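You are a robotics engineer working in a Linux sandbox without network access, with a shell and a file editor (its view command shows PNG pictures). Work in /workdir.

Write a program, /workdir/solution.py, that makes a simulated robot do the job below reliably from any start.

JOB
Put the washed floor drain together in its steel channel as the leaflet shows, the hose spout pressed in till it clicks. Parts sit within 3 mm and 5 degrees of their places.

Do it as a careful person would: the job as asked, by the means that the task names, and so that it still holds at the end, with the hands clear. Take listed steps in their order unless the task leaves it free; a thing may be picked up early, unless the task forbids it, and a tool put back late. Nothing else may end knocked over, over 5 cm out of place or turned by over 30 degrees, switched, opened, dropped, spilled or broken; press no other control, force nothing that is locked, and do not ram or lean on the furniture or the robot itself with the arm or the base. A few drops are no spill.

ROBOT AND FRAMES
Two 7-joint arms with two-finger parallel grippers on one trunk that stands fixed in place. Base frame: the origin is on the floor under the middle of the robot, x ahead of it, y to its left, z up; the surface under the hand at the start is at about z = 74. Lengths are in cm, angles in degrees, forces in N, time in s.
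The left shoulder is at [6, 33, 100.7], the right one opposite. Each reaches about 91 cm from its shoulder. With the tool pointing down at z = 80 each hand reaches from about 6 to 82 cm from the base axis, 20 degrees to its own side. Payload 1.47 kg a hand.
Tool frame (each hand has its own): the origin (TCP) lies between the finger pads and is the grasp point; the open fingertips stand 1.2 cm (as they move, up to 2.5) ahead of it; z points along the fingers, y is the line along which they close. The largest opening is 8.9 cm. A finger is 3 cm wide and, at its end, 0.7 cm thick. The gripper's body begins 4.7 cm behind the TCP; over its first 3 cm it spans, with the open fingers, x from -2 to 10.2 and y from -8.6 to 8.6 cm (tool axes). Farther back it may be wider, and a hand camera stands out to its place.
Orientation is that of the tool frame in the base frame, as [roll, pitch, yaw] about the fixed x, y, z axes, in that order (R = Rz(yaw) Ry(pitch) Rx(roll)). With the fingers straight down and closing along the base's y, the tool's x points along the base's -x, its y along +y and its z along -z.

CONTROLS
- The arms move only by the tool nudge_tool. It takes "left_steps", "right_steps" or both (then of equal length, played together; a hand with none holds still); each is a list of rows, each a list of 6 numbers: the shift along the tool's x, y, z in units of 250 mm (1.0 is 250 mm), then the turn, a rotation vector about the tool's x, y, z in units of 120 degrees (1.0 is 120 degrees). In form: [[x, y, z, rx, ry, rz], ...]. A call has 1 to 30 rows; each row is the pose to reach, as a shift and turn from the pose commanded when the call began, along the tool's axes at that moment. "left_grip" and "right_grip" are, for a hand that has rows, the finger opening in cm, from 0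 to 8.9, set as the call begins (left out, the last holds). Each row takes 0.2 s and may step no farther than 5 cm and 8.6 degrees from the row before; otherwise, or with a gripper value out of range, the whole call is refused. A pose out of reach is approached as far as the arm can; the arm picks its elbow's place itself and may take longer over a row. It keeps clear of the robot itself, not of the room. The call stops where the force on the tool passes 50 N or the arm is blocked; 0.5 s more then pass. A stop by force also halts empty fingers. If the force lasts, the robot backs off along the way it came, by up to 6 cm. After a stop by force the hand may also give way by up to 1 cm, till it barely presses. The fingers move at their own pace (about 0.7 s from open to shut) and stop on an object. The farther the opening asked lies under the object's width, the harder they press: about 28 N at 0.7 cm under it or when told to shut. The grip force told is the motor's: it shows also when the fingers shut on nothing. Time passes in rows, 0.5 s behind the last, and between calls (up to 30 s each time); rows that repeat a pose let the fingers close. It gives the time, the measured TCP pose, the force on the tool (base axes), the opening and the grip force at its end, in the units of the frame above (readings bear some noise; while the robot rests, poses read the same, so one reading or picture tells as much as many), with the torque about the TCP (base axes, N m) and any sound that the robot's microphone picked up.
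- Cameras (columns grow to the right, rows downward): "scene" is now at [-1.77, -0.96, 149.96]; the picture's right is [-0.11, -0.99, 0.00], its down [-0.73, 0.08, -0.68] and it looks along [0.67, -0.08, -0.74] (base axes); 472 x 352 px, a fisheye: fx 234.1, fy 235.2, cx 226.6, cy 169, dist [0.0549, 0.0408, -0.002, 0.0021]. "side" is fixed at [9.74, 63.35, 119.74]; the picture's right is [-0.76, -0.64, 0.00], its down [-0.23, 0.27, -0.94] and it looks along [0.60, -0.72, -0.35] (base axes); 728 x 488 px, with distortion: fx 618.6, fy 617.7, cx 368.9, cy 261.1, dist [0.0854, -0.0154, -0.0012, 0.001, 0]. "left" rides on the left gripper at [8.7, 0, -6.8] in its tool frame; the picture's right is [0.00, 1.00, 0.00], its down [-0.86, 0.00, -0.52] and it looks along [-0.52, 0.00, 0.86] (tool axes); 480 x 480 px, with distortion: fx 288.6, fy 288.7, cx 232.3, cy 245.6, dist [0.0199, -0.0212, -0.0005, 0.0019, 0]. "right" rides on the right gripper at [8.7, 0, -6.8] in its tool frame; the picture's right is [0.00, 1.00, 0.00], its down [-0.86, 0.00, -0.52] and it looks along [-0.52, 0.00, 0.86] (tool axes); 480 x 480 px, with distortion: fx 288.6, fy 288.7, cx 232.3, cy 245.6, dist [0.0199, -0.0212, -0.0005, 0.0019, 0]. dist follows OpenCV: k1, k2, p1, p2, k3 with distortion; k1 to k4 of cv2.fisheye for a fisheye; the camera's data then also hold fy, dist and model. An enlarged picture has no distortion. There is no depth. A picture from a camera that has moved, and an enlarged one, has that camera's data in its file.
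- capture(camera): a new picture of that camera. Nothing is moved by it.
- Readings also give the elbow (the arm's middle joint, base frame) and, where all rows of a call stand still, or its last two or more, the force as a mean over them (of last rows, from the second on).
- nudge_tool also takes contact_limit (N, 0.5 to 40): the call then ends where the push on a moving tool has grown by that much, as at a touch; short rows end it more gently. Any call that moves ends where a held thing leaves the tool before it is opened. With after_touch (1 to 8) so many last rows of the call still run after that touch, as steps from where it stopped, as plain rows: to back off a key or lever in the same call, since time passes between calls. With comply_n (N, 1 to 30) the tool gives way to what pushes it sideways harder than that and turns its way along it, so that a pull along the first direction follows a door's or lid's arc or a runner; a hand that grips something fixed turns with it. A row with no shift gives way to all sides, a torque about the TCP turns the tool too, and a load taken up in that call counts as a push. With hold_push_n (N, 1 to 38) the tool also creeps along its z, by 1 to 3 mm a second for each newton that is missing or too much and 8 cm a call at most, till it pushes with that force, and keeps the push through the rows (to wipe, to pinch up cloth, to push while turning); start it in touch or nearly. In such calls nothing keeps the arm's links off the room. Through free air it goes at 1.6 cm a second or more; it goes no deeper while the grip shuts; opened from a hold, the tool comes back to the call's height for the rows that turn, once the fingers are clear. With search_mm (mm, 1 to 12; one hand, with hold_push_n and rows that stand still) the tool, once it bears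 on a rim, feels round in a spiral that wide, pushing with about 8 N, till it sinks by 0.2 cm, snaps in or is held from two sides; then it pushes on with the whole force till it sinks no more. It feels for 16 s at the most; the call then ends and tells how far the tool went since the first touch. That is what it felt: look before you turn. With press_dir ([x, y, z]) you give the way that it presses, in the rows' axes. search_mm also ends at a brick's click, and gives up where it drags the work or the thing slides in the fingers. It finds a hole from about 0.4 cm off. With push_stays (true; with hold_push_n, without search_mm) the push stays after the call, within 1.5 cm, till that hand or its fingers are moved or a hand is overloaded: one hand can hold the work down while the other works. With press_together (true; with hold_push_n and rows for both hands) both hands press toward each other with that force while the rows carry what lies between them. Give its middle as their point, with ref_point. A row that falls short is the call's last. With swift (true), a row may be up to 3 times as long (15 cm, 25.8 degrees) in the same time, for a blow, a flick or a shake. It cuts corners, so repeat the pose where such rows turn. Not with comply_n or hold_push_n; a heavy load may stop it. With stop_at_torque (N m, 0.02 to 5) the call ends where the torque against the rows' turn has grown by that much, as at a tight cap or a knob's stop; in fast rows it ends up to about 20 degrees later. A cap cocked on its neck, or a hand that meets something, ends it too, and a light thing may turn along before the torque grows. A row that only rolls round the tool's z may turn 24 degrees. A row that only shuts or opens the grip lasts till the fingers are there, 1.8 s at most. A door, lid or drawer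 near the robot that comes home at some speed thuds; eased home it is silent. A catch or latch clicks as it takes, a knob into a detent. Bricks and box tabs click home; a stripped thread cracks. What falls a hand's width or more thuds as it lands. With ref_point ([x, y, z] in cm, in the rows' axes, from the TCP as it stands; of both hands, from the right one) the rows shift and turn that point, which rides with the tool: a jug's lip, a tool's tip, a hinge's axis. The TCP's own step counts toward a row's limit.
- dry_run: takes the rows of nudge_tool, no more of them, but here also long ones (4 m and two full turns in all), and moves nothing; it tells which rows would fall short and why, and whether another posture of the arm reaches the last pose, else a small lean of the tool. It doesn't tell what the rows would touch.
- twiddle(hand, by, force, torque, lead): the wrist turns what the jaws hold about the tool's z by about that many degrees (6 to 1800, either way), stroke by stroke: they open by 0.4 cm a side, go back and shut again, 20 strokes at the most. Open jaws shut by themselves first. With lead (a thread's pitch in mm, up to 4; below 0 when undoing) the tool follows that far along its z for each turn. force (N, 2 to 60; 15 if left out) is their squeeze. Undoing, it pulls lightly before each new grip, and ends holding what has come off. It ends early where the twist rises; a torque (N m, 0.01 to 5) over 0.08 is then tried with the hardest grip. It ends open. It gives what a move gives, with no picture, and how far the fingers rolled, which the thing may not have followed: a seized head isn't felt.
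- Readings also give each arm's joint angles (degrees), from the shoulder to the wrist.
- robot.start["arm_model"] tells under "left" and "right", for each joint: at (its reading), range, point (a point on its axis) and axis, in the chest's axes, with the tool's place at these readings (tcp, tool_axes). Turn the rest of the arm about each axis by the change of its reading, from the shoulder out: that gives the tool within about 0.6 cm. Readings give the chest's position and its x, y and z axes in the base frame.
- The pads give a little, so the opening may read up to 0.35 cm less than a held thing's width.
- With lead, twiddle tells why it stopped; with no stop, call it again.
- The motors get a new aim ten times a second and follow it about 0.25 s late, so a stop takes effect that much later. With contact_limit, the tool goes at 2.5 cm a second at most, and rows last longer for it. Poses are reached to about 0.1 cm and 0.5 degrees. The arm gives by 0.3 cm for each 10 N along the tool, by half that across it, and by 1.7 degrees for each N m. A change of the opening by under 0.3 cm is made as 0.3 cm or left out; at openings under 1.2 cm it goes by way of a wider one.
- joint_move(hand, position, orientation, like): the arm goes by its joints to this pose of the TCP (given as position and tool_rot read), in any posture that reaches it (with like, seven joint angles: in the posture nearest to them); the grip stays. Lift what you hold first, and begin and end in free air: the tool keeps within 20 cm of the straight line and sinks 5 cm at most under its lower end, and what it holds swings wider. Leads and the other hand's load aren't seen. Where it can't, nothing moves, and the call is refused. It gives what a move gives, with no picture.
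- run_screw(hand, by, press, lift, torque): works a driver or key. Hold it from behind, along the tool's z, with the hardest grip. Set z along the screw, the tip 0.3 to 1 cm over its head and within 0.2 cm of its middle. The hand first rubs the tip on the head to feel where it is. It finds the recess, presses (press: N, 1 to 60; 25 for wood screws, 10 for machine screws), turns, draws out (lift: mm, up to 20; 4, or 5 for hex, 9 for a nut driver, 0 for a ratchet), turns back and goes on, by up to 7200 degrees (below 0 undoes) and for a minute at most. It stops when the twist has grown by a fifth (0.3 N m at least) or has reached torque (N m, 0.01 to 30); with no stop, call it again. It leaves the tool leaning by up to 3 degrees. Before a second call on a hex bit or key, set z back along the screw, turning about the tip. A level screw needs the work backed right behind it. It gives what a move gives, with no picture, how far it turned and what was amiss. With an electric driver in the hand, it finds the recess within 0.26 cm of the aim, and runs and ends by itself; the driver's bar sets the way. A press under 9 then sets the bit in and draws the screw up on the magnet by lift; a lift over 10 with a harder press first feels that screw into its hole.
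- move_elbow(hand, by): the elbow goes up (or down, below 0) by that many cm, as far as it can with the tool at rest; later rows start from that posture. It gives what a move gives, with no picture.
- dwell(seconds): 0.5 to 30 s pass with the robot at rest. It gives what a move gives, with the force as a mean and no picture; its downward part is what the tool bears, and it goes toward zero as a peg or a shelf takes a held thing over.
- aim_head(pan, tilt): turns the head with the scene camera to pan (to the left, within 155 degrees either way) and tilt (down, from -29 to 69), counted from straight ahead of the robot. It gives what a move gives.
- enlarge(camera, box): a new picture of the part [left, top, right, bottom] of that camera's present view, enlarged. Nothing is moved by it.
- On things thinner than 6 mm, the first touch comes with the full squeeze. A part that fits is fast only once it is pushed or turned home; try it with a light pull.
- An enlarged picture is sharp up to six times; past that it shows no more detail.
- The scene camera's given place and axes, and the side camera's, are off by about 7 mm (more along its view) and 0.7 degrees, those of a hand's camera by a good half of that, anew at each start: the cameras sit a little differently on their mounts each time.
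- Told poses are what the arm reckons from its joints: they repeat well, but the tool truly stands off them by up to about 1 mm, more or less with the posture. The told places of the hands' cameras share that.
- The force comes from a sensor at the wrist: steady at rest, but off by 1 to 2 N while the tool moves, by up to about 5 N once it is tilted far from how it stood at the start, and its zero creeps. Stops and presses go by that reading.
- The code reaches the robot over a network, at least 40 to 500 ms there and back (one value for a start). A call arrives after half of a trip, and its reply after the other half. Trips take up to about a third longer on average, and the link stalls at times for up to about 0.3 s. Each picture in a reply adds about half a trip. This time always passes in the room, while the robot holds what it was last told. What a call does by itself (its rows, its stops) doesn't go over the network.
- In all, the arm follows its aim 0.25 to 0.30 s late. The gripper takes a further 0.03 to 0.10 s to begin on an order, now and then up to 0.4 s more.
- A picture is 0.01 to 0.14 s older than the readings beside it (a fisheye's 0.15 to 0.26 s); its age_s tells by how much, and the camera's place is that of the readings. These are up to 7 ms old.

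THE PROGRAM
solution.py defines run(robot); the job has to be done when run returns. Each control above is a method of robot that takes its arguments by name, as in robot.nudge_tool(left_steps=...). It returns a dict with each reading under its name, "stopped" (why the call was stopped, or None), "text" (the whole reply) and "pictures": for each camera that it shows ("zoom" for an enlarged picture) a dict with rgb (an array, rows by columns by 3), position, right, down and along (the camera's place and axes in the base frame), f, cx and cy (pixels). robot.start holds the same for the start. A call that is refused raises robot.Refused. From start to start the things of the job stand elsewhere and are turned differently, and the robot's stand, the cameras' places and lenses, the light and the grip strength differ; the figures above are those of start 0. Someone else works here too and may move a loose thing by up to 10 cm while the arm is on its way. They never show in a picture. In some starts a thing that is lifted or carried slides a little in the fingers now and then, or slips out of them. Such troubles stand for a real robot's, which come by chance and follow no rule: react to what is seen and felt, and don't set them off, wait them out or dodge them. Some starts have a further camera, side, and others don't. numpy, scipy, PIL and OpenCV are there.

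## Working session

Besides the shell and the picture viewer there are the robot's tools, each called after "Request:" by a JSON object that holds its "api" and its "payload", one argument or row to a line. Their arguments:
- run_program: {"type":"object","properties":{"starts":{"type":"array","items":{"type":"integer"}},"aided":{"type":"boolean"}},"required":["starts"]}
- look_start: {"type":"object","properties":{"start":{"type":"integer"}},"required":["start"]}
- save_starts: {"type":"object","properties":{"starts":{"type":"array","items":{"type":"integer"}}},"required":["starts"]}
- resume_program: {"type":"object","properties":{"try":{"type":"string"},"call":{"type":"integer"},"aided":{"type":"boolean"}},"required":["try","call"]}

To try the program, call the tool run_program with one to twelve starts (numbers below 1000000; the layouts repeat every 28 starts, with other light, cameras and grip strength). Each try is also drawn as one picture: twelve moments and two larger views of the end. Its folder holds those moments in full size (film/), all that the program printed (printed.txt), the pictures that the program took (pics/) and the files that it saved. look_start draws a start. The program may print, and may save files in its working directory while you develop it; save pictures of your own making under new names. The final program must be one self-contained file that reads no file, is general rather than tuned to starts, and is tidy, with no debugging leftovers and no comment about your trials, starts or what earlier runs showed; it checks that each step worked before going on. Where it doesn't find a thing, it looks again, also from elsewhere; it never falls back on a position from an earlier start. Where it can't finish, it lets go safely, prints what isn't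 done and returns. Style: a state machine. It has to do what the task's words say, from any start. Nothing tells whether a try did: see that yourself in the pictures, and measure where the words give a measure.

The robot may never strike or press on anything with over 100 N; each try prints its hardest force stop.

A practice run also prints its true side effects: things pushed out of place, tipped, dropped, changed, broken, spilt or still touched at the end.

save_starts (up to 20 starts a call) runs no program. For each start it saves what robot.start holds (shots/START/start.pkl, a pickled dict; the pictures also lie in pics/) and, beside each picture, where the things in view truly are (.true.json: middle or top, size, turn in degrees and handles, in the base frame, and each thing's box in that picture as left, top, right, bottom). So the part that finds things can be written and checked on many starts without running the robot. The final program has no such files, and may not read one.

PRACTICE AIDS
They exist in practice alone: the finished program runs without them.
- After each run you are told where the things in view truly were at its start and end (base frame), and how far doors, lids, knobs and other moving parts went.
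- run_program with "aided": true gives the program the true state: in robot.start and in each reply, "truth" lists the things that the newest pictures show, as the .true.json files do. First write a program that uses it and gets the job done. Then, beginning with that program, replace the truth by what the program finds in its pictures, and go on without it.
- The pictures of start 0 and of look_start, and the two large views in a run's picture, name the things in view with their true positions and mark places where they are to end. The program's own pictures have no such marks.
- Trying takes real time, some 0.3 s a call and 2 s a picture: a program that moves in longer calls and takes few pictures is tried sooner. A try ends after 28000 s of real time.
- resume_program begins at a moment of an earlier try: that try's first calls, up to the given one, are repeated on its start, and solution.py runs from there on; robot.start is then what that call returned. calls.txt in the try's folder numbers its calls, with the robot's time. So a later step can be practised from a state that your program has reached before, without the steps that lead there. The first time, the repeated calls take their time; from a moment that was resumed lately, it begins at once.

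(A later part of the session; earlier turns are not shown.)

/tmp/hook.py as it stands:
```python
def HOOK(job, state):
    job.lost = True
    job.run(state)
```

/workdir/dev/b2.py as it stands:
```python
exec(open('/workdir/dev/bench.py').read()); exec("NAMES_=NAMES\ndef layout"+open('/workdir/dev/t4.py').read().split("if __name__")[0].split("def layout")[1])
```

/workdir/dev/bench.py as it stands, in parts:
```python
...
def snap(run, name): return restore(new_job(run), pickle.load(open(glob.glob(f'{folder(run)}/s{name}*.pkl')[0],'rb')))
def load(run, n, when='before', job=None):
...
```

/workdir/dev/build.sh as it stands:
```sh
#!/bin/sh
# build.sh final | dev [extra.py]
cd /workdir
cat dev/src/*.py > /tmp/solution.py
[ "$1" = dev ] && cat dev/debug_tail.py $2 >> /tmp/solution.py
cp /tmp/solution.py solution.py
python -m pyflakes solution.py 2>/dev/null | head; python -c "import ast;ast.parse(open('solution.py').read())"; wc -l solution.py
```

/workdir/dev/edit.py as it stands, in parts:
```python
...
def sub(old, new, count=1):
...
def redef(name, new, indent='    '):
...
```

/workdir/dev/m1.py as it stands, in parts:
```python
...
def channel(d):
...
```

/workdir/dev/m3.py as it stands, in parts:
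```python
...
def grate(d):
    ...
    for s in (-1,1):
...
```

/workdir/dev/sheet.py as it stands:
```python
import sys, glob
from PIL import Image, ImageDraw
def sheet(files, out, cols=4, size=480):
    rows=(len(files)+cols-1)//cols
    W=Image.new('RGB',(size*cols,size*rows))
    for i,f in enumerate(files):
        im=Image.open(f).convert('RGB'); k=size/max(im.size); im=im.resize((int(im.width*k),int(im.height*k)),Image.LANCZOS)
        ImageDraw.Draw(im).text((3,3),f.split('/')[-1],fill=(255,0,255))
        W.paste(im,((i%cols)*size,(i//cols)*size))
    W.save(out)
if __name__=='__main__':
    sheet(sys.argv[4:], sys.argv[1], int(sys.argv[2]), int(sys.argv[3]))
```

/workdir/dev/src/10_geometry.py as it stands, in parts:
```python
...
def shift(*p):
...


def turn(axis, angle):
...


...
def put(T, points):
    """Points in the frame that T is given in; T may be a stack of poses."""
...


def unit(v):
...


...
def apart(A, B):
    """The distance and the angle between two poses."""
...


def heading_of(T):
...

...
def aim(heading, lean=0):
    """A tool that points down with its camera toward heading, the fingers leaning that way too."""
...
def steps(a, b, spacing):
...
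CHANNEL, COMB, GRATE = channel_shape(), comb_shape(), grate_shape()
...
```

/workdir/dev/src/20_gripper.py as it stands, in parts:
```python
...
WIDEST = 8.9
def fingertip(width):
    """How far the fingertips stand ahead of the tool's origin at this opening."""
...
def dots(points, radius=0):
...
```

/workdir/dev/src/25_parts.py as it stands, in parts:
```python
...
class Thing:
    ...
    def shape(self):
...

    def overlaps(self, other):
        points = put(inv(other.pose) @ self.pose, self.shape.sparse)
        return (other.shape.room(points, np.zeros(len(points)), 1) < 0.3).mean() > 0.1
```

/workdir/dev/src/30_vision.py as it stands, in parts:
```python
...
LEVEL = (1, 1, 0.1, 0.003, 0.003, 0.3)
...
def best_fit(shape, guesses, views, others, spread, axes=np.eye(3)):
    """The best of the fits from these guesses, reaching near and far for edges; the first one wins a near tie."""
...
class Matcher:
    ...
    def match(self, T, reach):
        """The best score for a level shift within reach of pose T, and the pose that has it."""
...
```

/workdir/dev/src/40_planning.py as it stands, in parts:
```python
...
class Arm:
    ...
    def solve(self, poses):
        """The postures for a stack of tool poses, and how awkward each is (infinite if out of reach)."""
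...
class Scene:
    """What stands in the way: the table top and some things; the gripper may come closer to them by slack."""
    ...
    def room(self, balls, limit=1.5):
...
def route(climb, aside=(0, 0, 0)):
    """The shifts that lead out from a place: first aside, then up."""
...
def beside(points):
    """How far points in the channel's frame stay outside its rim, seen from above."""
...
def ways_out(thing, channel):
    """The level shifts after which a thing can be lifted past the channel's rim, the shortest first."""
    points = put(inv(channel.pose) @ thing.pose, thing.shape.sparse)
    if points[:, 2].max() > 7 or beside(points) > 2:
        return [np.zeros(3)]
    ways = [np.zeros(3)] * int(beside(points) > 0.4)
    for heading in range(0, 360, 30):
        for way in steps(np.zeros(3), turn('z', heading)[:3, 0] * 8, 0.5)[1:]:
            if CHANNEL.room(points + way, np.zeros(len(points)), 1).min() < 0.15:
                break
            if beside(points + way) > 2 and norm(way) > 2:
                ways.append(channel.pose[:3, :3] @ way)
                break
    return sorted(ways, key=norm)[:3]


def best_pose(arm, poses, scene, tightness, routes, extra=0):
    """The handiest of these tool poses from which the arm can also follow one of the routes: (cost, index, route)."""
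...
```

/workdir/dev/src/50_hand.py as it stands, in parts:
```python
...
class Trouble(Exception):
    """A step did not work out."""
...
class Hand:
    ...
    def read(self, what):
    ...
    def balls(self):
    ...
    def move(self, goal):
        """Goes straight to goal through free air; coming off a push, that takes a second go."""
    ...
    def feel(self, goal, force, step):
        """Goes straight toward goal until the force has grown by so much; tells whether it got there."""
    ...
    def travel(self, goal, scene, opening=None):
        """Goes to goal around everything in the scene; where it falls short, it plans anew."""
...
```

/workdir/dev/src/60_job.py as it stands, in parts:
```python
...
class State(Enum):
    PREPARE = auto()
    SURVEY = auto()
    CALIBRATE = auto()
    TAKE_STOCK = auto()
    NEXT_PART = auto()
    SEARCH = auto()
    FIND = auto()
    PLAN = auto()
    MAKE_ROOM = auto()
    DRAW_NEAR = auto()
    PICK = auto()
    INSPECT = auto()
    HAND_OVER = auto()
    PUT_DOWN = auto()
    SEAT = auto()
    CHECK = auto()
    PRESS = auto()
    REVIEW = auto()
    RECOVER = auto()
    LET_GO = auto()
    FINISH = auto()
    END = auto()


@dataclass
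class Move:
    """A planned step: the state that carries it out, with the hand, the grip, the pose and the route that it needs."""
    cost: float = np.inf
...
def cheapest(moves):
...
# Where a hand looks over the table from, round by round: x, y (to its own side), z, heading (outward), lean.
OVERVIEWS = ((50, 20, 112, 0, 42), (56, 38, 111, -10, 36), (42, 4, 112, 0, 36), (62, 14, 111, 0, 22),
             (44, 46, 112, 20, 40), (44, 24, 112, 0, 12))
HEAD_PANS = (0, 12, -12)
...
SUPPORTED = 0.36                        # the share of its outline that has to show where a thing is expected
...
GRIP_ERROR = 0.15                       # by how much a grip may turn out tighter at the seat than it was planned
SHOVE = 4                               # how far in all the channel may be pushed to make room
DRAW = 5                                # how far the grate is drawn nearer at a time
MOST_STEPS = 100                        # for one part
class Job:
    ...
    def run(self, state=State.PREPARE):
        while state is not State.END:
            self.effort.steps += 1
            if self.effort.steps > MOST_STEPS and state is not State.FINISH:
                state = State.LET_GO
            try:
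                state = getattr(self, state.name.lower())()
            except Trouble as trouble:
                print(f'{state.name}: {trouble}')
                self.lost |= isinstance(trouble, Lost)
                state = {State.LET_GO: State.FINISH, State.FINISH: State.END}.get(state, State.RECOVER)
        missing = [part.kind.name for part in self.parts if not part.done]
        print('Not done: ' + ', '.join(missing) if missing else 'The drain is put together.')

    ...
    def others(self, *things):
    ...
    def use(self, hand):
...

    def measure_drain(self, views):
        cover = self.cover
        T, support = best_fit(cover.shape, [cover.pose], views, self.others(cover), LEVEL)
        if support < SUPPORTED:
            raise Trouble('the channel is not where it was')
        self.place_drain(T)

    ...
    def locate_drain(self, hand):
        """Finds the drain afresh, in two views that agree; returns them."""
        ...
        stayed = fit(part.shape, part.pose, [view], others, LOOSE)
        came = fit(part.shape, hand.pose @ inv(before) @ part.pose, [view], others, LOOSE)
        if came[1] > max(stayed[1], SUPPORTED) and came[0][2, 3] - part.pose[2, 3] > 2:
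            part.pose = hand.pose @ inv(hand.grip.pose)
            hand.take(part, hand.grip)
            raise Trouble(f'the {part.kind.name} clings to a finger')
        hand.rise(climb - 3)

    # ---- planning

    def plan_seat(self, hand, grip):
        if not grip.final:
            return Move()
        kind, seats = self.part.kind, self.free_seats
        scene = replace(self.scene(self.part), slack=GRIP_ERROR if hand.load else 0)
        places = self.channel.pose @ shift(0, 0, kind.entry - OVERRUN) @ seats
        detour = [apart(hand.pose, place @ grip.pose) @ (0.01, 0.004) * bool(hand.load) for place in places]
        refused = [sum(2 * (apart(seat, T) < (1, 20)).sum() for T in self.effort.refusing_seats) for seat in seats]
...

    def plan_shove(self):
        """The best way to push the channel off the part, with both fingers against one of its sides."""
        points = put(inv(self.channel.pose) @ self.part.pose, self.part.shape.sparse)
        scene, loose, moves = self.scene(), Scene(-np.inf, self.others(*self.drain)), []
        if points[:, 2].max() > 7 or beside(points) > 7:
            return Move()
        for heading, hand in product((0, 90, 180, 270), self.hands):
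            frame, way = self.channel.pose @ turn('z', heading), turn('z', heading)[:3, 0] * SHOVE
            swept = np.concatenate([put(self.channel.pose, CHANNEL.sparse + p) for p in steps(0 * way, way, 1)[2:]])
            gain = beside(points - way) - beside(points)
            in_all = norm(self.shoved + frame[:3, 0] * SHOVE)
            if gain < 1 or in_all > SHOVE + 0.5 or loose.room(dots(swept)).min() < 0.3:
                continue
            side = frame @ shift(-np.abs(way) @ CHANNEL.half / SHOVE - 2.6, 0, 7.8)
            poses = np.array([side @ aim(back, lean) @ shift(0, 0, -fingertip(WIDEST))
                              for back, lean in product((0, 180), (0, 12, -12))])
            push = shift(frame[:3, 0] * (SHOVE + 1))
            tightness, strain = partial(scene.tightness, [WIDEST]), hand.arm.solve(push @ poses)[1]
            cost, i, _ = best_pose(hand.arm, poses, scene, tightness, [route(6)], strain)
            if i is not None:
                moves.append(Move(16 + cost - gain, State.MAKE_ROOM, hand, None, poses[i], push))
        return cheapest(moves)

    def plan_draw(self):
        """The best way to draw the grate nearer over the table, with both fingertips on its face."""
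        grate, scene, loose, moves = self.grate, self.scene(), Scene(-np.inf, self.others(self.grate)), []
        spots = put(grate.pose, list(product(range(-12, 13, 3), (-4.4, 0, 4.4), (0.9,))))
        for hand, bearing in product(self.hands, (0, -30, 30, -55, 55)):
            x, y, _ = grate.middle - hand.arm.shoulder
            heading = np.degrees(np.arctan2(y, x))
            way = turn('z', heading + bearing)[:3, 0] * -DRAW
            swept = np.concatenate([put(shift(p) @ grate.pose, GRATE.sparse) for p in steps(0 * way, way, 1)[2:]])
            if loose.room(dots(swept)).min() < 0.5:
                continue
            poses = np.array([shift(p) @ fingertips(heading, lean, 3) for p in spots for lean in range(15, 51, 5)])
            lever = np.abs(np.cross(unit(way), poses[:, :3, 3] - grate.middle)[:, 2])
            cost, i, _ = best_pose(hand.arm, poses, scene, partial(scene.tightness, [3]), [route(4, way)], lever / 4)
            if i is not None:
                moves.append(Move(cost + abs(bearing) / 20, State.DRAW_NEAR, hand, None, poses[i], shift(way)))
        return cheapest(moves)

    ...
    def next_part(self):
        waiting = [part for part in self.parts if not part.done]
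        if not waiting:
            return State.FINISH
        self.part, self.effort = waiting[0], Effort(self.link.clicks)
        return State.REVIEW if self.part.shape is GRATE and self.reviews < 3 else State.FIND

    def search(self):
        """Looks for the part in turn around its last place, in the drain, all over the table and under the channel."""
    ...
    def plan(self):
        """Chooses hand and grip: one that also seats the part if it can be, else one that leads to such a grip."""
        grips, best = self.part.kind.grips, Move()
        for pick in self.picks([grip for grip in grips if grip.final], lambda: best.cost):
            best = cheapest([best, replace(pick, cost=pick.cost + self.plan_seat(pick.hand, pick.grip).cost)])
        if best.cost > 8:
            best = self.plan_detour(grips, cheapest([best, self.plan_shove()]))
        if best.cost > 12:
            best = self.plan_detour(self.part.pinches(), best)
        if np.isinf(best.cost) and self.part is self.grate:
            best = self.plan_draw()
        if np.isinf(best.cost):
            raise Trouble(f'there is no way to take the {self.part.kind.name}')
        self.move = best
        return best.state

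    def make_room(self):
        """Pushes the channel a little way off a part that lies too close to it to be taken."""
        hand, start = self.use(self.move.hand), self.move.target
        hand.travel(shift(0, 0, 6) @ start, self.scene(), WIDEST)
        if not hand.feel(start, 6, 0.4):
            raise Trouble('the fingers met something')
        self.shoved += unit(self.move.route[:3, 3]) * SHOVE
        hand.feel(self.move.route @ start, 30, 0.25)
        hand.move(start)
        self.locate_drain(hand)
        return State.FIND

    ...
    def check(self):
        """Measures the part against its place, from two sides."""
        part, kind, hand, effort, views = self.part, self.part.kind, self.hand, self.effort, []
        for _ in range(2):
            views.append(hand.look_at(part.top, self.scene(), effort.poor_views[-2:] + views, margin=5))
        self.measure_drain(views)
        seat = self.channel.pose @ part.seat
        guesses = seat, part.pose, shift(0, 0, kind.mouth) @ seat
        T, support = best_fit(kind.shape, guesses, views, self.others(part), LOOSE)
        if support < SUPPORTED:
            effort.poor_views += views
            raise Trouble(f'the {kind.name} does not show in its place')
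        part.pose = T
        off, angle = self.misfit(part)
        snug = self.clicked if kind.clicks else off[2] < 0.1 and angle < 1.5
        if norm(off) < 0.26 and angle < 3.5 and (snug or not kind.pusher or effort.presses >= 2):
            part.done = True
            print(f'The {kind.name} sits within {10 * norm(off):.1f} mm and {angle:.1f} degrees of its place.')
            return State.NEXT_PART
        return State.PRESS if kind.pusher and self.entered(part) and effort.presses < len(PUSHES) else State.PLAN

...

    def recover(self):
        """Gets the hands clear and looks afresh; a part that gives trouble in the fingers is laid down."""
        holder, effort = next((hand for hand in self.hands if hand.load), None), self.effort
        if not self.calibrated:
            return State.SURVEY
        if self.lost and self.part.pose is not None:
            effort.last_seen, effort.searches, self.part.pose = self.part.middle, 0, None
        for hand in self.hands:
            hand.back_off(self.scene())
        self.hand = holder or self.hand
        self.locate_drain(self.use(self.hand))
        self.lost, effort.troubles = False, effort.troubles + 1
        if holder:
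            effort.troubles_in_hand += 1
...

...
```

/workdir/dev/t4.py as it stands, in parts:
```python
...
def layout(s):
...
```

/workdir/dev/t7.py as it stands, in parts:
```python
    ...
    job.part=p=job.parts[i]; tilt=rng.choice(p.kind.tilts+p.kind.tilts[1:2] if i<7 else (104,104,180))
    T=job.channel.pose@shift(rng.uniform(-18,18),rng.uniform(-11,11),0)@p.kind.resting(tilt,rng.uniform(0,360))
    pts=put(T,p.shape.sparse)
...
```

```bash
cd /workdir; cat > /tmp/u1.py <<'E'
exec(open('/workdir/dev/b2.py').read())
job=snap('031_start67','096_plan'); self=job
points = put(inv(self.channel.pose) @ self.part.pose, self.part.shape.sparse)
print(put(inv(self.channel.pose), self.part.middle), beside(points), heading_of(self.channel.pose))
for t in job.others(): print(t.kind.name, put(inv(self.channel.pose), t.middle))
scene, loose = self.scene(), Scene(-np.inf, self.others(*self.drain))
for heading in (0,90,180,270):
    frame, way = self.channel.pose @ turn('z', heading), turn('z', heading)[:3, 0] * SHOVE
    swept = np.concatenate([put(self.channel.pose, CHANNEL.sparse + p) for p in steps(0 * way, way, 1)[2:]])
    print(heading, 'gain', beside(points - way) - beside(points), [(t.kind.name, round(Scene(-np.inf,[t]).room(dots(swept)).min(),2)) for t in loose.things])
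print(ways_out(job.part, job.channel))
E
python /tmp/u1.py
```

```text
[8.72 1.91 1.18] -5.991930255193728 92.29637438871383
leaflet [ 12.5  -31.48  13.32]
channel [0.   0.   5.33]
seal [8.72 1.91 1.18]
odour trap [33.4  -4.47  2.61]
dip tube [ 15.76 -15.47   2.38]
hair basket [ -3.9  -17.87   1.33]
hair comb [-24.67   7.51   1.11]
grate [-34.69 -20.18   0.98]
hose spout [-46.56   1.67   1.79]
0 gain 0.0 [('leaflet', np.float64(1.5)), ('seal', np.float64(0.06)), ('odour trap', np.float64(1.5)), ('dip tube', np.float64(1.5)), ('hair basket', np.float64(1.5)), ('hair comb', np.float64(1.5)), ('grate', np.float64(1.5)), ('hose spout', np.float64(1.5))]
90 gain -0.006651177682305054 [('leaflet', np.float64(1.5)), ('seal', np.float64(0.15)), ('odour trap', np.float64(1.5)), ('dip tube', np.float64(1.5)), ('hair basket', np.float64(1.5)), ('hair comb', np.float64(1.5)), ('grate', np.float64(1.5)), ('hose spout', np.float64(1.5))]
180 gain 1.0099432091458622 [('leaflet', np.float64(1.5)), ('seal', np.float64(0.05)), ('odour trap', np.float64(1.5)), ('dip tube', np.float64(1.5)), ('hair basket', np.float64(1.5)), ('hair comb', np.float64(1.5)), ('grate', np.float64(1.5)), ('hose spout', np.float64(1.5))]
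270 gain 3.007720860441833 [('leaflet', np.float64(1.5)), ('seal', np.float64(0.07)), ('odour trap', np.float64(1.5)), ('dip tube', np.float64(1.5)), ('hair basket', np.float64(1.5)), ('hair comb', np.float64(1.5)), ('grate', np.float64(1.5)), ('hose spout', np.float64(1.5))]
[]
```

```bash
cd /workdir; cat dev/edit.py; cp -r dev/src dev/src_v3; python - <<'E'
exec(open('/workdir/dev/edit.py').read())
import inspect
print([n for n in dir() if not n.startswith('_')])
E
sed -n 1,150p dev/src/10_geometry.py
```

```text
import glob
def sub(old, new, count=1):
    hits=[f for f in sorted(glob.glob('/workdir/dev/src/*.py')) if old in open(f).read()]
    assert len(hits)==1, (len(hits), old[:80])
    s=open(hits[0]).read(); assert s.count(old)==count, (s.count(old), old[:80])
    open(hits[0],'w').write(s.replace(old,new))
def redef(name, new, indent='    '):
    import re
    for f in sorted(glob.glob('/workdir/dev/src/*.py')):
        s=open(f).read()
        m=list(re.finditer(r'^%sdef %s\(.*?(?=^\n*(?:%s)?\S(?<![ ]))'%(indent,name,indent) ,s,re.S|re.M))
        lines=s.split('\n'); at=[i for i,l in enumerate(lines) if l.startswith(f'{indent}def {name}(')]
        if len(at)==1:
            i=at[0]; j=i+1
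            while j<len(lines) and (not lines[j].strip() or lines[j].startswith(indent+' ')): j+=1
            while not lines[j-1].strip(): j-=1
            open(f,'w').write('\n'.join(lines[:i]+(new.strip('\n').split('\n') if new.strip() else [])+lines[j:])); return
        assert not at, name
    raise KeyError(name)
['glob', 'inspect', 'redef', 'sub']
"""Puts the floor drain together: seal, odour trap, dip tube, hair basket, two combs, grate, spout.

Every thing is known by its shape. The hand cameras find it, a planner chooses hand and grip, and a
state machine takes each part through find, pick, (hand over,) seat, press and verify.
Lengths are in cm, angles in degrees, forces in N; a pose is a 4 x 4 matrix.
"""
import re
from dataclasses import dataclass, field, replace
from enum import Enum, auto
from functools import cached_property, lru_cache, partial
from itertools import product

import cv2
import numpy as np
from numpy.linalg import inv, norm
from scipy.optimize import least_squares
from scipy.spatial import cKDTree
from scipy.spatial.distance import cdist
from scipy.spatial.transform import Rotation

# ---------------------------------------------------------------- geometry

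UP = np.array([0.0, 0.0, 1.0])
SIDES = (-1, 1)


def pose(R=np.eye(3), p=(0, 0, 0)):
    T = np.eye(4)
    T[:3, :3], T[:3, 3] = R, p
    return T


def shift(*p):
    return pose(p=np.ravel(p))


def turn(axis, angle):
    return pose(Rotation.from_euler(axis, angle, degrees=True).as_matrix())


def twist(v):
    """The pose that shifts by v[:3] and turns by the rotation vector v[3:] (radians)."""
    return pose(Rotation.from_rotvec(v[3:]).as_matrix(), v[:3])


def put(T, points):
    """Points in the frame that T is given in; T may be a stack of poses."""
    points = np.asarray(points, float)
    origin = T[..., :3, 3] if points.ndim == 1 else T[..., None, :3, 3]
    return points @ np.swapaxes(T[..., :3, :3], -1, -2) + origin


def unit(v):
    return v / np.maximum(norm(v, axis=-1, keepdims=True), 1e-9)


def angle_between(a, b):
    return np.degrees(np.arccos(np.clip((unit(a) * unit(b)).sum(-1), -1, 1)))


def rotation_vector(A, B):
    """The turn from pose A to pose B, in degrees about A's axes."""
    return Rotation.from_matrix(A[:3, :3].T @ B[:3, :3]).as_rotvec(degrees=True)


def apart(A, B):
    """The distance and the angle between two poses."""
    return np.array([norm(A[:3, 3] - B[:3, 3]), norm(rotation_vector(A, B))])


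def heading_of(T):
    return np.degrees(np.arctan2(T[1, 0], T[0, 0]))


def flattened(T):
    """A pose with its tilt taken out."""
    return shift(T[:3, 3]) @ turn('z', heading_of(T))


def line(A, B, step, angle):
    """Poses on the straight way from A to B, at most step and angle apart; A is left out."""
    move, spin = B[:3, 3] - A[:3, 3], np.radians(rotation_vector(A, B))
    count = int((apart(A, B) / (step, angle)).max()) + 1
    return [shift(move * t) @ A @ twist(np.r_[0, 0, 0, spin * t]) for t in np.arange(1, count + 1) / count]


@lru_cache(None)
def aim(heading, lean=0):
    """A tool that points down with its camera toward heading, the fingers leaning that way too."""
    return turn('z', heading) @ turn('y', -lean) @ turn('x', 180)


def steps(a, b, spacing):
    return np.linspace(a, b, int(np.ceil(np.max(np.abs(np.subtract(b, a))) / spacing)) + 1)


# ---------------------------------------------------------------- shapes

def block(x, y, z0, z1, at=(0, 0), bore=0):
    return at[0] - x, at[1] - y, z0, at[0] + x, at[1] + y, z1, bore


def rectangle(x, y, z, at=(0, 0)):
    corners = [(at[0] + a * x, at[1] + b * y, z) for a, b in ((-1, -1), (1, -1), (1, 1), (-1, 1))]
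    return list(zip(corners, corners[1:] + corners[:1]))


def uprights(x, y, z0, z1, at=(0, 0)):
    return [(a, (*a[:2], z1)) for a, _ in rectangle(x, y, z0, at)]


class Shape:
    """A body made of a (radius, height) profile turned about z and of blocks.

    lines are its straight edges; echoes are the shifts along x at which these nearly match themselves.
    """

    def __init__(self, profile=(), blocks=(), lines=(), spacing=0.25, echoes=()):
        self.echoes = echoes
        profile = np.array(profile, float).reshape(-1, 2)
        self.segments = np.c_[profile[:-1], profile[1:]]
        self.blocks = np.array(blocks, float).reshape(-1, 7)
        self.cloud = np.vstack(list(self._surface(spacing)))
        self.tree = cKDTree(self.cloud)
        self.middle, self.half = (self.cloud.min(0) + self.cloud.max(0)) / 2, np.ptp(self.cloud, axis=0) / 2
        self.radius = norm(self.cloud - self.middle, axis=1).max()
        self.sparse = self.cloud[np.unique(np.round(self.cloud / 0.8), axis=0, return_index=True)[1]]
        a = np.radians(np.arange(0, 360, 7.5))
        edges = [(np.c_[r * np.cos(a), r * np.sin(a), z + 0 * a], np.c_[-np.sin(a), np.cos(a), 0 * a])
                 for r, z in np.unique(profile, axis=0) if r > 0]
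        edges += [self._line(*ends, 1.75 * spacing) for ends in np.array(lines, float)]
        self.edges = [np.vstack(column) for column in zip(*edges)]

    def _surface(self, spacing):
        for r0, z0, r1, z1 in self.segments:
            for r, z in steps((r0, z0), (r1, z1), spacing):
                a = np.linspace(0, 2 * np.pi, int(2 * np.pi * r / spacing) + 1, endpoint=False)
                yield np.c_[r * np.cos(a), r * np.sin(a), z + 0 * a]
        for b in self.blocks:
            grid = np.stack(np.meshgrid(*[steps(b[i], b[i + 3], spacing) for i in range(3)]), -1).reshape(-1, 3)
            yield grid[((grid == b[:3]) | (grid == b[3:6])).any(1) & (norm(grid[:, :2], axis=1) >= b[6])]

    @staticmethod
    def _line(a, b, spacing):
        n = max(2, int(norm(b - a) / spacing))
        return a + (np.arange(n)[:, None] + 0.5) / n * (b - a), np.tile(unit(b - a), (n, 1))

    def outline(self, eye):
        """The edge points that show from eye, with their tangents."""
        edges = [self.edges]
```

```bash
cd /workdir; python - <<'E'
exec(open('/workdir/dev/edit.py').read())
redef('plan_shove', '''
    def plan_shove(self):
        """The best way to push the channel off the part, with both fingers against one of its sides."""
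        part, scene, moves = self.part, self.scene(), []
        points = put(inv(self.channel.pose) @ part.pose, part.shape.sparse)
        middle, loose = points.mean(0, keepdims=True), Scene(-np.inf, self.others(part, *self.drain))
        if points[:, 2].max() > 7 or beside(points) > 7:
            return Move()
        for heading, hand in product((0, 90, 180, 270), self.hands):
            frame, way = self.channel.pose @ turn('z', heading), turn('z', heading)[:3, 0] * SHOVE
            swept = np.concatenate([CHANNEL.sparse + p for p in steps(0 * way, way, 1)[2:]])
            grazed = cKDTree(swept).query(points, distance_upper_bound=0.6)[0] < 0.6
            gain = beside(middle - way) - beside(middle) - 8 * grazed.mean()
            in_all = norm(self.shoved + frame[:3, 0] * SHOVE)
            if gain < 0.5 or in_all > SHOVE + 0.5 or loose.room(dots(put(self.channel.pose, swept))).min() < 0.3:
                continue
            side = frame @ shift(-np.abs(way) @ CHANNEL.half / SHOVE - 2.6, 0, 7.8)
            poses = np.array([side @ aim(back, lean) @ shift(0, 0, -fingertip(WIDEST))
                              for back, lean in product((0, 180), (0, 12, -12))])
            push = shift(frame[:3, 0] * (SHOVE + 1))
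            tightness, strain = partial(scene.tightness, [WIDEST]), hand.arm.solve(push @ poses)[1]
            cost, i, _ = best_pose(hand.arm, poses, scene, tightness, [route(6)], strain)
            if i is not None:
                moves.append(Move(16 + cost - gain, State.MAKE_ROOM, hand, None, poses[i], push))
        return cheapest(moves)
''')
sub("turn('z', heading)[:3, 0] * 8, 0.5)[1:]:", "turn('z', heading)[:3, 0] * 14, 0.5)[1:]:")
sub("    return sorted(ways, key=norm)[:3]\n", "    return sorted(ways, key=norm)[:3 if beside(points) > -4 else 6]\n")
E
sed -e 's/rng.uniform(-18,18),rng.uniform(-11,11)/rng.uniform(-14,14),rng.uniform(-5,5)/' dev/t7.py > dev/t8.py
(OMP_NUM_THREADS=1 python dev/t8.py 11 450 > /tmp/t7a.txt 2>&1 &) ; OMP_NUM_THREADS=1 python dev/t8.py 12 450 > /tmp/t7b.txt 2>&1; sleep 20; cat /tmp/t7a.txt /tmp/t7b.txt
```

```text
 5 spout 104 [8. 2.] out -5.9: SHOVE l 5.4 l1 w4.2 t1.9 HAND_OVER 7s
 8  comb 90 [-10.  -0.] out -6.0: SHOVE NONE 0s
12 seal 0 [11. -1.] out -5.9: SHOVE NONE 58s
 4 seal 72 [ 5. -4.] out -4.6: r 8.0 l35 w2.4 t1.2 HAND_OVER 11s
 9 seal 180 [-6.  2.] out -6.0: SHOVE NONE 46s
 0  trap 81 [-8. -2.] out -6.0: SHOVE l 6.7 l42 w4.1 t2.3 HAND_OVER 19s
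11 spout 180 [8. 4.] out -3.8: SHOVE r 5.4 l15 w4.2 t2.9 HAND_OVER 9s
 7 spout 104 [-7. -1.] out -6.0: SHOVE l 5.7 l1 w4.2 t1.9 HAND_OVER 7s
 8  trap 81 [-9. -3.] out -6.0: SHOVE r 8.9 l49 w4.1 t1.8 HAND_OVER 13s
 2 spout 180 [-8.  3.] out -5.2: SHOVE r 5.4 l15 w4.2 t2.9 HAND_OVER 8s
 5 seal 72 [-8. -4.] out -4.2: l 5.3 l58 w1.4 t1.2  2s
10 seal 72 [-10.   1.] out -5.8: SHOVE r 4.3 l58 w1.4 t1.5  2s
 1  comb 90 [6. 0.] out -5.9: SHOVE l 9.3 l30 w2.0 t1.0 HAND_OVER 9s
 8  comb 90 [-6. -3.] out -5.9: l 9.8 l30 w2.0 t1.0 HAND_OVER 8s
13 spout 180 [8. 2.] out -5.7: SHOVE l 5.4 l15 w4.2 t2.9 HAND_OVER 9s
 6  tube 0 [11.  0.] out -5.8: SHOVE NONE 63s
```

```bash
cd /workdir; python - <<'E'
exec(open('/workdir/dev/edit.py').read())
redef('plan_shove', '''
    def plan_shove(self, gain, spared):
        """The best way to push the channel along with both fingers, past the spared things; gain rates each shift."""
        scene, moves = self.scene(), []
        for heading, hand in product((0, 90, 180, 270), self.hands):
            frame = self.channel.pose @ turn('z', heading)
            way = frame[:3, 0] * SHOVE
            if gain(way) < 0.5 or Scene(-np.inf, spared).room(self.channel.swept(way)).min() < 0.3:
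                continue
            side = frame @ shift(-CHANNEL.half[heading // 90 % 2] - 2.6, 0, 7.8)
            poses = np.array([side @ aim(back, lean) @ shift(0, 0, -fingertip(WIDEST))
                              for back, lean in product((0, 180), (0, 12, -12))])
            push = shift(frame[:3, 0] * (SHOVE + 1))
            tightness, strain = partial(scene.tightness, [WIDEST]), hand.arm.solve(push @ poses)[1]
            cost, i, _ = best_pose(hand.arm, poses, scene, tightness, [route(6)], strain)
            if i is not None:
                cost += 16 - gain(way) + 15 * (norm(self.shoved + way) > ASTRAY)
                moves.append(Move(cost, State.MAKE_ROOM, hand, None, poses[i], push))
        return cheapest(moves)

    def plan_room(self):
        """The best way to push the channel off the part, which its feet may graze."""
        part, to_channel = self.part, inv(self.channel.pose)
        points = put(part.pose, part.shape.sparse)

        def gain(way):
            grazed = cKDTree(self.channel.swept(way)[:, :3]).query(points)[0] < 0.6
            before, after = (beside(put(to_channel, [part.middle - p])) for p in (0, way))
            return (after - before - 8 * grazed.mean()) * (norm(self.shoved + way) < ASTRAY + SHOVE)

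        if points[:, 2].max() > self.table + 7 or beside(put(to_channel, points)) > 7:
            return Move()
        return self.plan_shove(gain, self.others(part, *self.drain))
''')
sub("cheapest([best, self.plan_shove()])", "cheapest([best, self.plan_room()])")
sub('''            swept = np.concatenate([put(shift(p) @ grate.pose, GRATE.sparse) for p in steps(0 * way, way, 1)[2:]])
            if loose.room(dots(swept)).min() < 0.5:
''','''            if loose.room(grate.swept(way)).min() < 0.5:
''')
sub('''    def overlaps(self, other):
''','''    def swept(self, way):
        """The points that it passes through when it is slid along this way, as balls."""
        return dots(np.concatenate([put(shift(p) @ self.pose, self.shape.sparse) for p in steps(0 * way, way, 1)[2:]]))

    def overlaps(self, other):
''')
sub('''SHOVE = 4                               # how far in all the channel may be pushed to make room
''','''SHOVE = 4                               # how far the channel is pushed at a time to make room
ASTRAY = 4.5                            # from farther off its place than this, it is pushed back in the end
''')
redef('make_room', '''
    def make_room(self):
        """Pushes the channel a little way off a part that lies too close to it to be taken."""
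        self.shove()
        return State.FIND
''')
sub('''    # ---- planning
''','''    def shove(self):
        """Pushes the channel along as planned, and finds it again."""
        hand, start = self.use(self.move.hand), self.move.target
        hand.travel(shift(0, 0, 6) @ start, self.scene(), WIDEST)
        if not hand.feel(start, 6, 0.4):
            raise Trouble('the fingers met something')
        self.shoved += unit(self.move.route[:3, 3]) * SHOVE
        hand.feel(self.move.route @ start, 30, 0.25)
        hand.move(start)
        self.locate_drain(hand)

    # ---- planning
''')
sub('''        if not waiting:
            return State.FINISH
''','''        if not waiting:
            return State.PUSH_BACK
''')
sub('''    def recover(self):
''','''    def push_back(self):
        """Brings the channel back to its place if it had to be pushed far."""
        if norm(self.shoved) <= ASTRAY:
            return State.FINISH
        self.move = self.plan_shove(lambda way: norm(self.shoved) - norm(self.shoved + way), self.others(*self.drain))
        if np.isinf(self.move.cost):
            raise Trouble('the channel cannot be pushed back')
        self.shove()
        return State.PUSH_BACK

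    def recover(self):
''')
sub("    REVIEW = auto()\n", "    REVIEW = auto()\n    PUSH_BACK = auto()\n")
sub('''                state = {State.LET_GO: State.FINISH, State.FINISH: State.END}.get(state, State.RECOVER)
''','''                state = AFTER_TROUBLE.get(state, State.RECOVER)
''')
sub('''    END = auto()

''','''    END = auto()


AFTER_TROUBLE = {State.PUSH_BACK: State.FINISH, State.LET_GO: State.FINISH, State.FINISH: State.END}

''')
# the channel's outline may show faintly in the close views of a check
sub('''    def measure_drain(self, views):
        cover = self.cover
        T, support = best_fit(cover.shape, [cover.pose], views, self.others(cover), LEVEL)
        if support < SUPPORTED:
''','''    def measure_drain(self, views, least=SUPPORTED):
        cover = self.cover
        T, support = best_fit(cover.shape, [cover.pose], views, self.others(cover), LEVEL)
        if support < (least if apart(T, cover.pose)[0] < 0.3 else SUPPORTED):
''')
sub('''        self.measure_drain(views)
        seat =''','''        self.measure_drain(views, SUPPORTED - 0.12)
        seat =''')
sub('''OVERVIEWS = ((50, 20, 112, 0, 42), (56, 38, 111, -10, 36), (42, 4, 112, 0, 36), (62, 14, 111, 0, 22),
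             (44, 46, 112, 20, 40), (44, 24, 112, 0, 12))''','''OVERVIEWS = ((50, 20, 112, 0, 42), (56, 38, 111, -10, 36), (44, 24, 112, 0, 12), (44, 46, 112, 20, 40),
             (42, 4, 112, 0, 36), (62, 14, 111, 0, 22))''')
E
grep -n "def test\|MAKE_ROOM" dev/t4.py
(OMP_NUM_THREADS=1 python dev/t8.py 11 500 > /tmp/t7a.txt 2>&1 &) ; OMP_NUM_THREADS=1 timeout 570 python dev/t8.py 12 450 > /tmp/t7b.txt 2>&1;  cat /tmp/t7a.txt /tmp/t7b.txt
```

```text
28:    if m.state is State.MAKE_ROOM:
 5 spout 104 [8. 2.] out -5.9: SHOVE l 5.4 l1 w4.2 t1.9 HAND_OVER 11s
 8  comb 90 [-10.  -0.] out -6.0: SHOVE SHOVE NONE 0s
12 seal 0 [11. -1.] out -5.9: SHOVE NONE 60s
 4 seal 72 [ 5. -4.] out -4.6: r 8.0 l35 w2.4 t1.2 HAND_OVER 11s
 9 seal 180 [-6.  2.] out -6.0: SHOVE SHOVE l 31.0 l12 w5.8 t1.9 HAND_OVER 51s
 0  trap 81 [-8. -2.] out -6.0: SHOVE l 6.7 l42 w4.1 t2.3 HAND_OVER 19s
11 spout 180 [8. 4.] out -3.8: SHOVE r 5.4 l15 w4.2 t2.9 HAND_OVER 10s
 7 seal 0 [-8. -5.] out -4.3: SHOVE r 32.7 l12 w5.8 t0.5 PUT_DOWN 115s -> tilt 0; l 0.4 l0 w1.4 t0.9  2s
 8  trap 81 [-9. -3.] out -6.0: SHOVE r 8.9 l49 w4.1 t1.8 HAND_OVER 19s
 2 spout 180 [-8.  3.] out -5.2: SHOVE r 5.4 l15 w4.2 t2.9 HAND_OVER 9s
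 5 seal 72 [-8. -4.] out -4.2: l 5.3 l58 w1.4 t1.2  2s
10 seal 72 [-10.   1.] out -5.8: SHOVE r 4.3 l58 w1.4 t1.5  2s
 1  comb 90 [6. 0.] out -5.9: SHOVE l 9.3 l30 w2.0 t1.0 HAND_OVER 10s
 8  comb 90 [-6. -3.] out -5.9: l 9.8 l30 w2.0 t1.0 HAND_OVER 8s
13 spout 180 [8. 2.] out -5.7: SHOVE l 5.4 l15 w4.2 t2.9 HAND_OVER 9s
 6  tube 0 [11.  0.] out -5.8: SHOVE SHOVE l 1.3 l8 w5.2 t3.8  9s
```

```bash
cd /workdir; cat dev/resume.py; sed -n 975,1030p runs/031_start64/log.txt | cut -c1-170; ls runs/031_start64/s*.pkl | tail -18
```

```text
# resume.py RUN CALL STATE [hook.py] -> builds solution.py that continues from that snapshot (state: find/plan/inspect/check/press/next_part)
import sys, pickle, zlib, base64, glob, os, numpy as np
run=glob.glob(f'/workdir/runs/{sys.argv[1]}*')[0]; call=int(sys.argv[2]); name=sys.argv[3]
start=pickle.load(open(run+'/start.pkl','rb'))
start['pictures']={k:dict(v,rgb=v['rgb']*0) for k,v in start['pictures'].items() if k in('left','right')}
snap=pickle.load(open(sorted(f for f in glob.glob(f'{run}/s*_{name}.pkl') if int(os.path.basename(f)[1:4])<=call)[-1],'rb'))
open('/tmp/res.py','w').write('RESUME = %r\n'%base64.b64encode(zlib.compress(pickle.dumps((start,snap,name,call)))).decode()+(open(sys.argv[4]).read() if len(sys.argv)>4 else ''))
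os.system('/workdir/dev/build.sh dev /tmp/res.py'); print(run)
  c785 nudge l n11 t1852 [ 48.17 -23.28  90.11] F [ 0.2 -0.1 -0.5] w 5.95 0.1 q [ 41  45  24  70 -31  60 -31] 
    v215 0.53  | hannel e[-0.05 -0.02 -0.15] tilt 0/0 |  spout e[-0.06 -0.01 -0.04] tilt 104/104
  c787 nudge l n20 L6 t1857 [ 48.   -23.31  80.53] F [ 0.4 -0.3 -0.2] w 5.95 0.0 q [ 42  51  21  74 -34  50 -28] 
    v216 0.59  | hannel e[-0.05 -0.02 -0.15] tilt 0/0 |  spout e[-0.05 -0.04 -0.05] tilt 104/104
  c789 nudge l n11 L6 t1860 [ 48.07 -23.26  77.47] F [ 0.2 -0.3 -0.3] w 5.95 0.0 q [ 42  54  20  74 -35  47 -27] 
    v217 0.58  | hannel e[-0.05 -0.02 -0.15] tilt 0/0 |  spout e[-0.02 -0.03 -0.05] tilt 104/104
  c791 nudge l n2 t1862 [ 48.17 -23.27  77.53] F [ 0.3 -0.4 -0.3] w 5.95 0.0 q [ 42  54  20  74 -35  47 -26] 
  c792 nudge l n4 t1864 [ 48.17 -23.27  77.53] F [ 0.2 -0.2 -0.2] w 4.03 27.8 q [ 42  54  20  74 -35  47 -26] 
  c793 nudge l n6 L12 t1867 [ 48.15 -23.33  79.49] F [ 0.5 -0.2 -0.7] w 4.03 27.9 q [ 42  52  20  74 -34  49 -27] 
  c794 nudge l n7 t1869 [ 48.17 -23.34  90.17] F [ 0.2 -0.4 -0.6] w 4.03 27.4 q [ 42  44  23  70 -30  60 -31] 
INSPECT hose spout real 1860 call 794
  -> HAND_OVER left cost 5.86 grip [-0.   -0.    3.72] lean 0 w 4.2
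    v218 0.64  | hannel e[-0.05 -0.02 -0.15] tilt 0/0 |  spout e[-0.08  0.01 -0.16] tilt 104/104
HAND_OVER hose spout real 1862 call 795
  c796 nudge l n10 t1874 [49.9  -4.59 94.07] F [-0.1 -0.4 -0.9] w 4.03 27.5 q [  7  34  35  83   2  76 -52] 
  DROP hose spout [-13.21  10.76  18.68]
  c797 nudge l n4 t1875 [49.89 -4.6  94.06] F [-0.1 -0.4 -0.7] w 6.05 0.1 q [  7  34  35  83   2  76 -52] 
  c798 nudge l n4 t1877 [49.93 -4.63 93.99] F [-0.2 -0.5 -0.5] w 3.17 0.0 q [  7  34  35  83   2  76 -52] 
  TROUBLE the hose spout has slipped out of the fingers
RECOVER hose spout real 1869 call 798
  c799 nudge l n8 t1880 [ 65.72   7.64 100.67] F [ 0.  -0.2 -0.3] w 3.17 0.1 q [-22  34  43  85  25  59 -88] 
  c800 move_ l n0 t1881 [ 65.69   7.61 100.7 ] F [0.2 0.  0. ] w 3.17 0.0 q [-16  32  35  85  30  61 -91] 
    v219 0.34 0.58 J1.00 J1.65 0.58  | hannel e[-0.07  0.08 -0.07] tilt 0/0
  c802 nudge l n12 t1886 [55.13 -3.94 93.69] F [ 0.5 -0.3 -0.3] w 3.17 0.0 q [ 29  27  12  88 -11  62  11] 
  c803 nudge l n12 t1889 [ 48.68 -14.42 100.82] F [ 0.9 -0.3 -0.9] w 3.17 0.0 q [ 62  23  -1  90 -49  64  97] 
    v220 0.61 0.61 J1.58 J1.58 0.61 0.59  | hannel e[-0.05 -0.05 -0.11] tilt 0/0
FIND hose spout real 1878 call 804
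SEARCH hose spout real 1878 call 804
  c805 nudge l n9 t1893 [ 56.54  10.47 105.03] F [ 0.4 -0.5 -1.1] w 3.17 0.0 q [ 42   6  -7 102 -34  66  62] 
  c806 nudge l n9 t1896 [ 49.34  36.5  108.08] F [ 0.1 -0.4 -0.8] w 3.17 0.1 q [ 31 -17 -24 117 -24  73  24] 
  c807 nudge l n9 t1899 [ 30.1   49.86 108.14] F [ 0.  -0.5 -0.6] w 3.17 0.0 q [ 18 -63 -33 138 -29  84  -4] 
  c808 move_ l n0 t1900 [ 30.12  49.85 108.18] F [ 0.4 -0.3 -0.5] w 3.17 0.0 q [-36 -47  -4 140   6  75 -40] 
  c809 nudge r n12 t1904 [ 52.21 -25.4  100.43] F [-0.8 -1.7 -0.7] w 4.85 0.0 q [ -8  -5  17 117   3  63 -40] 
  c810 nudge r n11 t1907 [50.69 -1.47 89.69] F [-0.4 -1.1 -0.8] w 4.85 0.0 q [ 10  20  28 105 -11  57 -32] 
    v221 0.27 0.19 0.20 0.15 J0.98 J0.94 J0.82 J0.71  | hannel e[-0.05 -0.05 -0.11] tilt 0/0
SEARCH hose spout real 1890 call 811
  c812 nudge r n8 t1912 [ 48.43  -6.54 100.43] F [-1.4 -2.9 -0.4] w 4.85 0.1 q [ 15  -8  24 125 -27  47  21] 
  c813 nudge r n8 t1914 [ 43.91  -9.85 107.34] F [-1.5 -4.3 -0.3] w 4.85 0.1 q [ 12 -34  25 144 -24  32  54] 
  c814 move_ r n0 t1915 [ 43.92  -9.83 107.35] F [-1.8 -4.1 -0.5] w 4.85 0.0 q [ 19 -32  18 144 -31  34  59] 
    v222 J1.25 J1.14 J1.00 J1.41 J1.43 J1.15 J0.94 J1.00 J0.95 J1.13 J0.99 J1.23 J1.01 J0.98  | hannel e[-0.05 -0.05 -0.11] tilt 0/0 |  spout e[ 33.19 -21.05   9.7 ] tilt
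FIND hose spout real 1900 call 815
  c816 nudge r n10 t1924 [ 60.58 -10.95  99.07] F [-0.6 -1.5 -1. ] w 4.85 0.1 q [14 23 11 83 -5 74 55] 
    v223 0.17 0.39 0.16 0.14 0.13 0.14 J0.96 J1.26 J0.72 J0.95 J0.81 J0.42  | hannel e[-0.05 -0.05 -0.11] tilt 0/0 |  spout e[ 34.44 -21.66  10.07] tilt 83/103
  c818 nudge r n9 t1929 [61.01 -9.47 99.14] F [-0.3 -1.3 -0.5] w 4.85 0.1 q [ 9 26 19 80 -8 76  0] 
  c819 nudge r n9 t1931 [61.08 -8.18 99.07] F [-0.6 -1.5 -0.8] w 4.85 0.0 q [  5  28  26  78 -12  77 -44] 
    v224 0.24 0.13 0.14 0.09 J0.90 J0.88 J0.84 J0.63  | hannel e[-0.05 -0.05 -0.11] tilt 0/0
SEARCH hose spout real 1912 call 820
TAKE_STOCK hose spout real 1912 call 820
  c821 nudge r n8 t1936 [ 56.57 -14.42 108.22] F [-1.5 -2.6  0. ] w 8.83 0.0 q [  5  -5  20 111 -18  54   0] 
  c822 nudge r n8 t1938 [ 50.09 -20.02 112.02] F [-1.8 -3.9 -0.1] w 8.83 0.0 q [  3 -32  15 138  -8  33  24] 
    v225   | hannel e[-0.05 -0.05 -0.11] tilt 0/0 | seal e[-0.05  0.05 -0.16] tilt 0/0 | r trap e[-0.05 -0.05 -0.13] tilt 0/0 | p tube e[-0.05 -0.05 -0.2 ] tilt 0/0 | bas
  c824 nudge r n7 t1941 [ 44.34 -39.89 109.7 ] F [-1.1 -2.6 -0.5] w 8.83 0.0 q [ -2 -38  -4 139 -11  53   1] 
  c825 nudge r n7 t1943 [ 30.02 -49.93 108.09] F [-0.2 -2.4 -0.9] w 8.83 0.0 q [ -6 -52 -22 140 -13  76 -21] 
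  c826 move_ r n0 t1944 [ 30.02 -49.93 108.09] F [-0.7 -2.6 -0.4] w 8.83 0.0 q [-23 -48 -12 140  -2  75 -32] 
  c827 nudge l n7 t1946 [ 46.35  36.77 110.27] F [ 0.2 -0.2 -0.6] w 8.88 0.2 q [-32 -40  23 138  13  50 -11] 
  c828 move_ l n0 t1948 [ 46.35  36.8  110.23] F [ 0.6 -0.4 -0.6] w 8.88 0.1 q [-24 -39  17 138   6  49  -6] 
runs/031_start64/s780_pick.pkl
runs/031_start64/s780_plan.pkl
runs/031_start64/s794_inspect.pkl
runs/031_start64/s795_hand_over.pkl
runs/031_start64/s798_recover.pkl
runs/031_start64/s804_find.pkl
runs/031_start64/s804_search.pkl
runs/031_start64/s811_search.pkl
runs/031_start64/s815_find.pkl
runs/031_start64/s820_search.pkl
runs/031_start64/s820_take_stock.pkl
runs/031_start64/s837_find.pkl
runs/031_start64/s837_search.pkl
runs/031_start64/s840_search.pkl
runs/031_start64/s845_search.pkl
runs/031_start64/s847_find.pkl
runs/031_start64/s853_search.pkl
runs/031_start64/start.pkl
```

```bash
cd /workdir; cat > dev/slips.py <<'E'
import glob,re,pickle,sys
import numpy as np
out=[]
for f in sorted(glob.glob('runs/0[1-9]*/log.txt')):
    L=open(f).read().split('\n'); d=f[:-8]
    for i,l in enumerate(L):
        m=re.match(r'  TROUBLE the (.*) has slipped',l)
        if not m: continue
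        forced=any('DROP' in x for x in L[i-4:i])
        c=[x for x in L[i-4:i] if re.match(r'  c\d+ nudge',x)]
        if not c: continue
        p=np.array(re.search(r'\[([^\]]*)\]',c[-1]).group(1).split(),float)
        st=[x for x in L[:i] if re.match(r'[A-Z_]+ .* real',x)][-1].split()[0]
        name={'seal':'drain seal','grate':'drain grate'}.get(m.group(1),m.group(1)); end=None; n=0
        for x in L[i:]:
            if re.match(r'PICK|NEXT',x): break
            v=re.match(r'    v(\d+)',x)
            if v:
                try: t=pickle.load(open(f'{d}/v{int(v.group(1)):03d}.pkl','rb'))['truth']
                except Exception: continue
                t=[y for y in t or [] if y['name']==name]
                if t: end=min((np.array(y['centre']) for y in t),key=lambda c:np.linalg.norm(c[:2]-p[:2]))
                n+=1
                if end is not None and n>3: break
        if end is not None: out.append((m.group(1),forced,st,p[2]-74,np.linalg.norm(end[:2]-p[:2]),end[2]-74,d[5:]))
for name in dict.fromkeys(sorted(o[0] for o in out)):
    print(name,' '.join('%s%.0f:%.0f%s'%('' if o[1] else '*',o[3],o[4],'^' if o[5]>4 else '') for o in sorted(out,key=lambda o:o[3]) if o[0]==name))
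E
python dev/slips.py
```

```text
dip tube 19:0 19:0^ 19:2 19:0 19:0 19:0^ 19:8^ 19:5^ 21:2
grate *5:1 11:1 *12:1 *15:0 16:1 16:1 17:0 17:1 18:1 *19:3^ 19:6 *22:3^
hair basket *12:2 12:7 *12:4 15:1^ *15:12 15:1^ 15:0^ 16:1^ 17:1 17:20 19:1^
hair comb *14:1 15:0^ 15:1^ 16:6 16:1^ 16:4 *16:7 16:0^ 16:0^ 18:10 19:1^ 20:4^ 20:0^ 20:1^ 29:1^
hose spout *14:12 *16:16 *17:23 *17:18 *18:24 19:17 19:32 *20:25 20:16 20:29 *23:21 *40:23
odour trap 19:4 20:6^ 20:5 20:1^ 20:8 21:1 21:1^
seal 5:2 *12:1 *13:1 *15:14 *16:4 *16:5 16:2^ 16:8^ *17:9 17:2^ 17:7 17:1^ 18:4 18:2^
```

```bash
cd /workdir; python dev/sheet.py /tmp/a.png 3 600 start0/pics/000_scene.png start0/pics/000_side.png shots/3/pics/*scene.png shots/5/pics/*scene.png shots/8/pics/*scene.png shots/11/pics/*scene.png; python - <<'E'
exec(open('/workdir/dev/b2.py').read())
for s in range(14):
    j=layout(s); print(s,'ch',j.channel.middle[:2].round(),'spout',None if j.parts[7].pose is None else j.parts[7].middle[:2].round())
E
```

```text
0 ch [55. -0.] spout [ 61. -49.]
1 ch [51. -2.] spout [ 48. -32.]
2 ch [49. 14.] spout [ 55. -24.]
3 ch [54.  5.] spout [ 64. -43.]
4 ch [51. -9.] spout [ 60. -30.]
5 ch [50. 11.] spout [ 41. -33.]
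6 ch [49. 12.] spout [ 63. -30.]
7 ch [62.  4.] spout [ 56. -27.]
8 ch [64. -6.] spout [ 48. -24.]
9 ch [53. 16.] spout [ 54. -20.]
10 ch [49. 11.] spout [ 72. -10.]
11 ch [59.  3.] spout [ 59. -44.]
12 ch [62. -5.] spout [ 68. -38.]
13 ch [53. -3.] spout [ 69. -37.]
```

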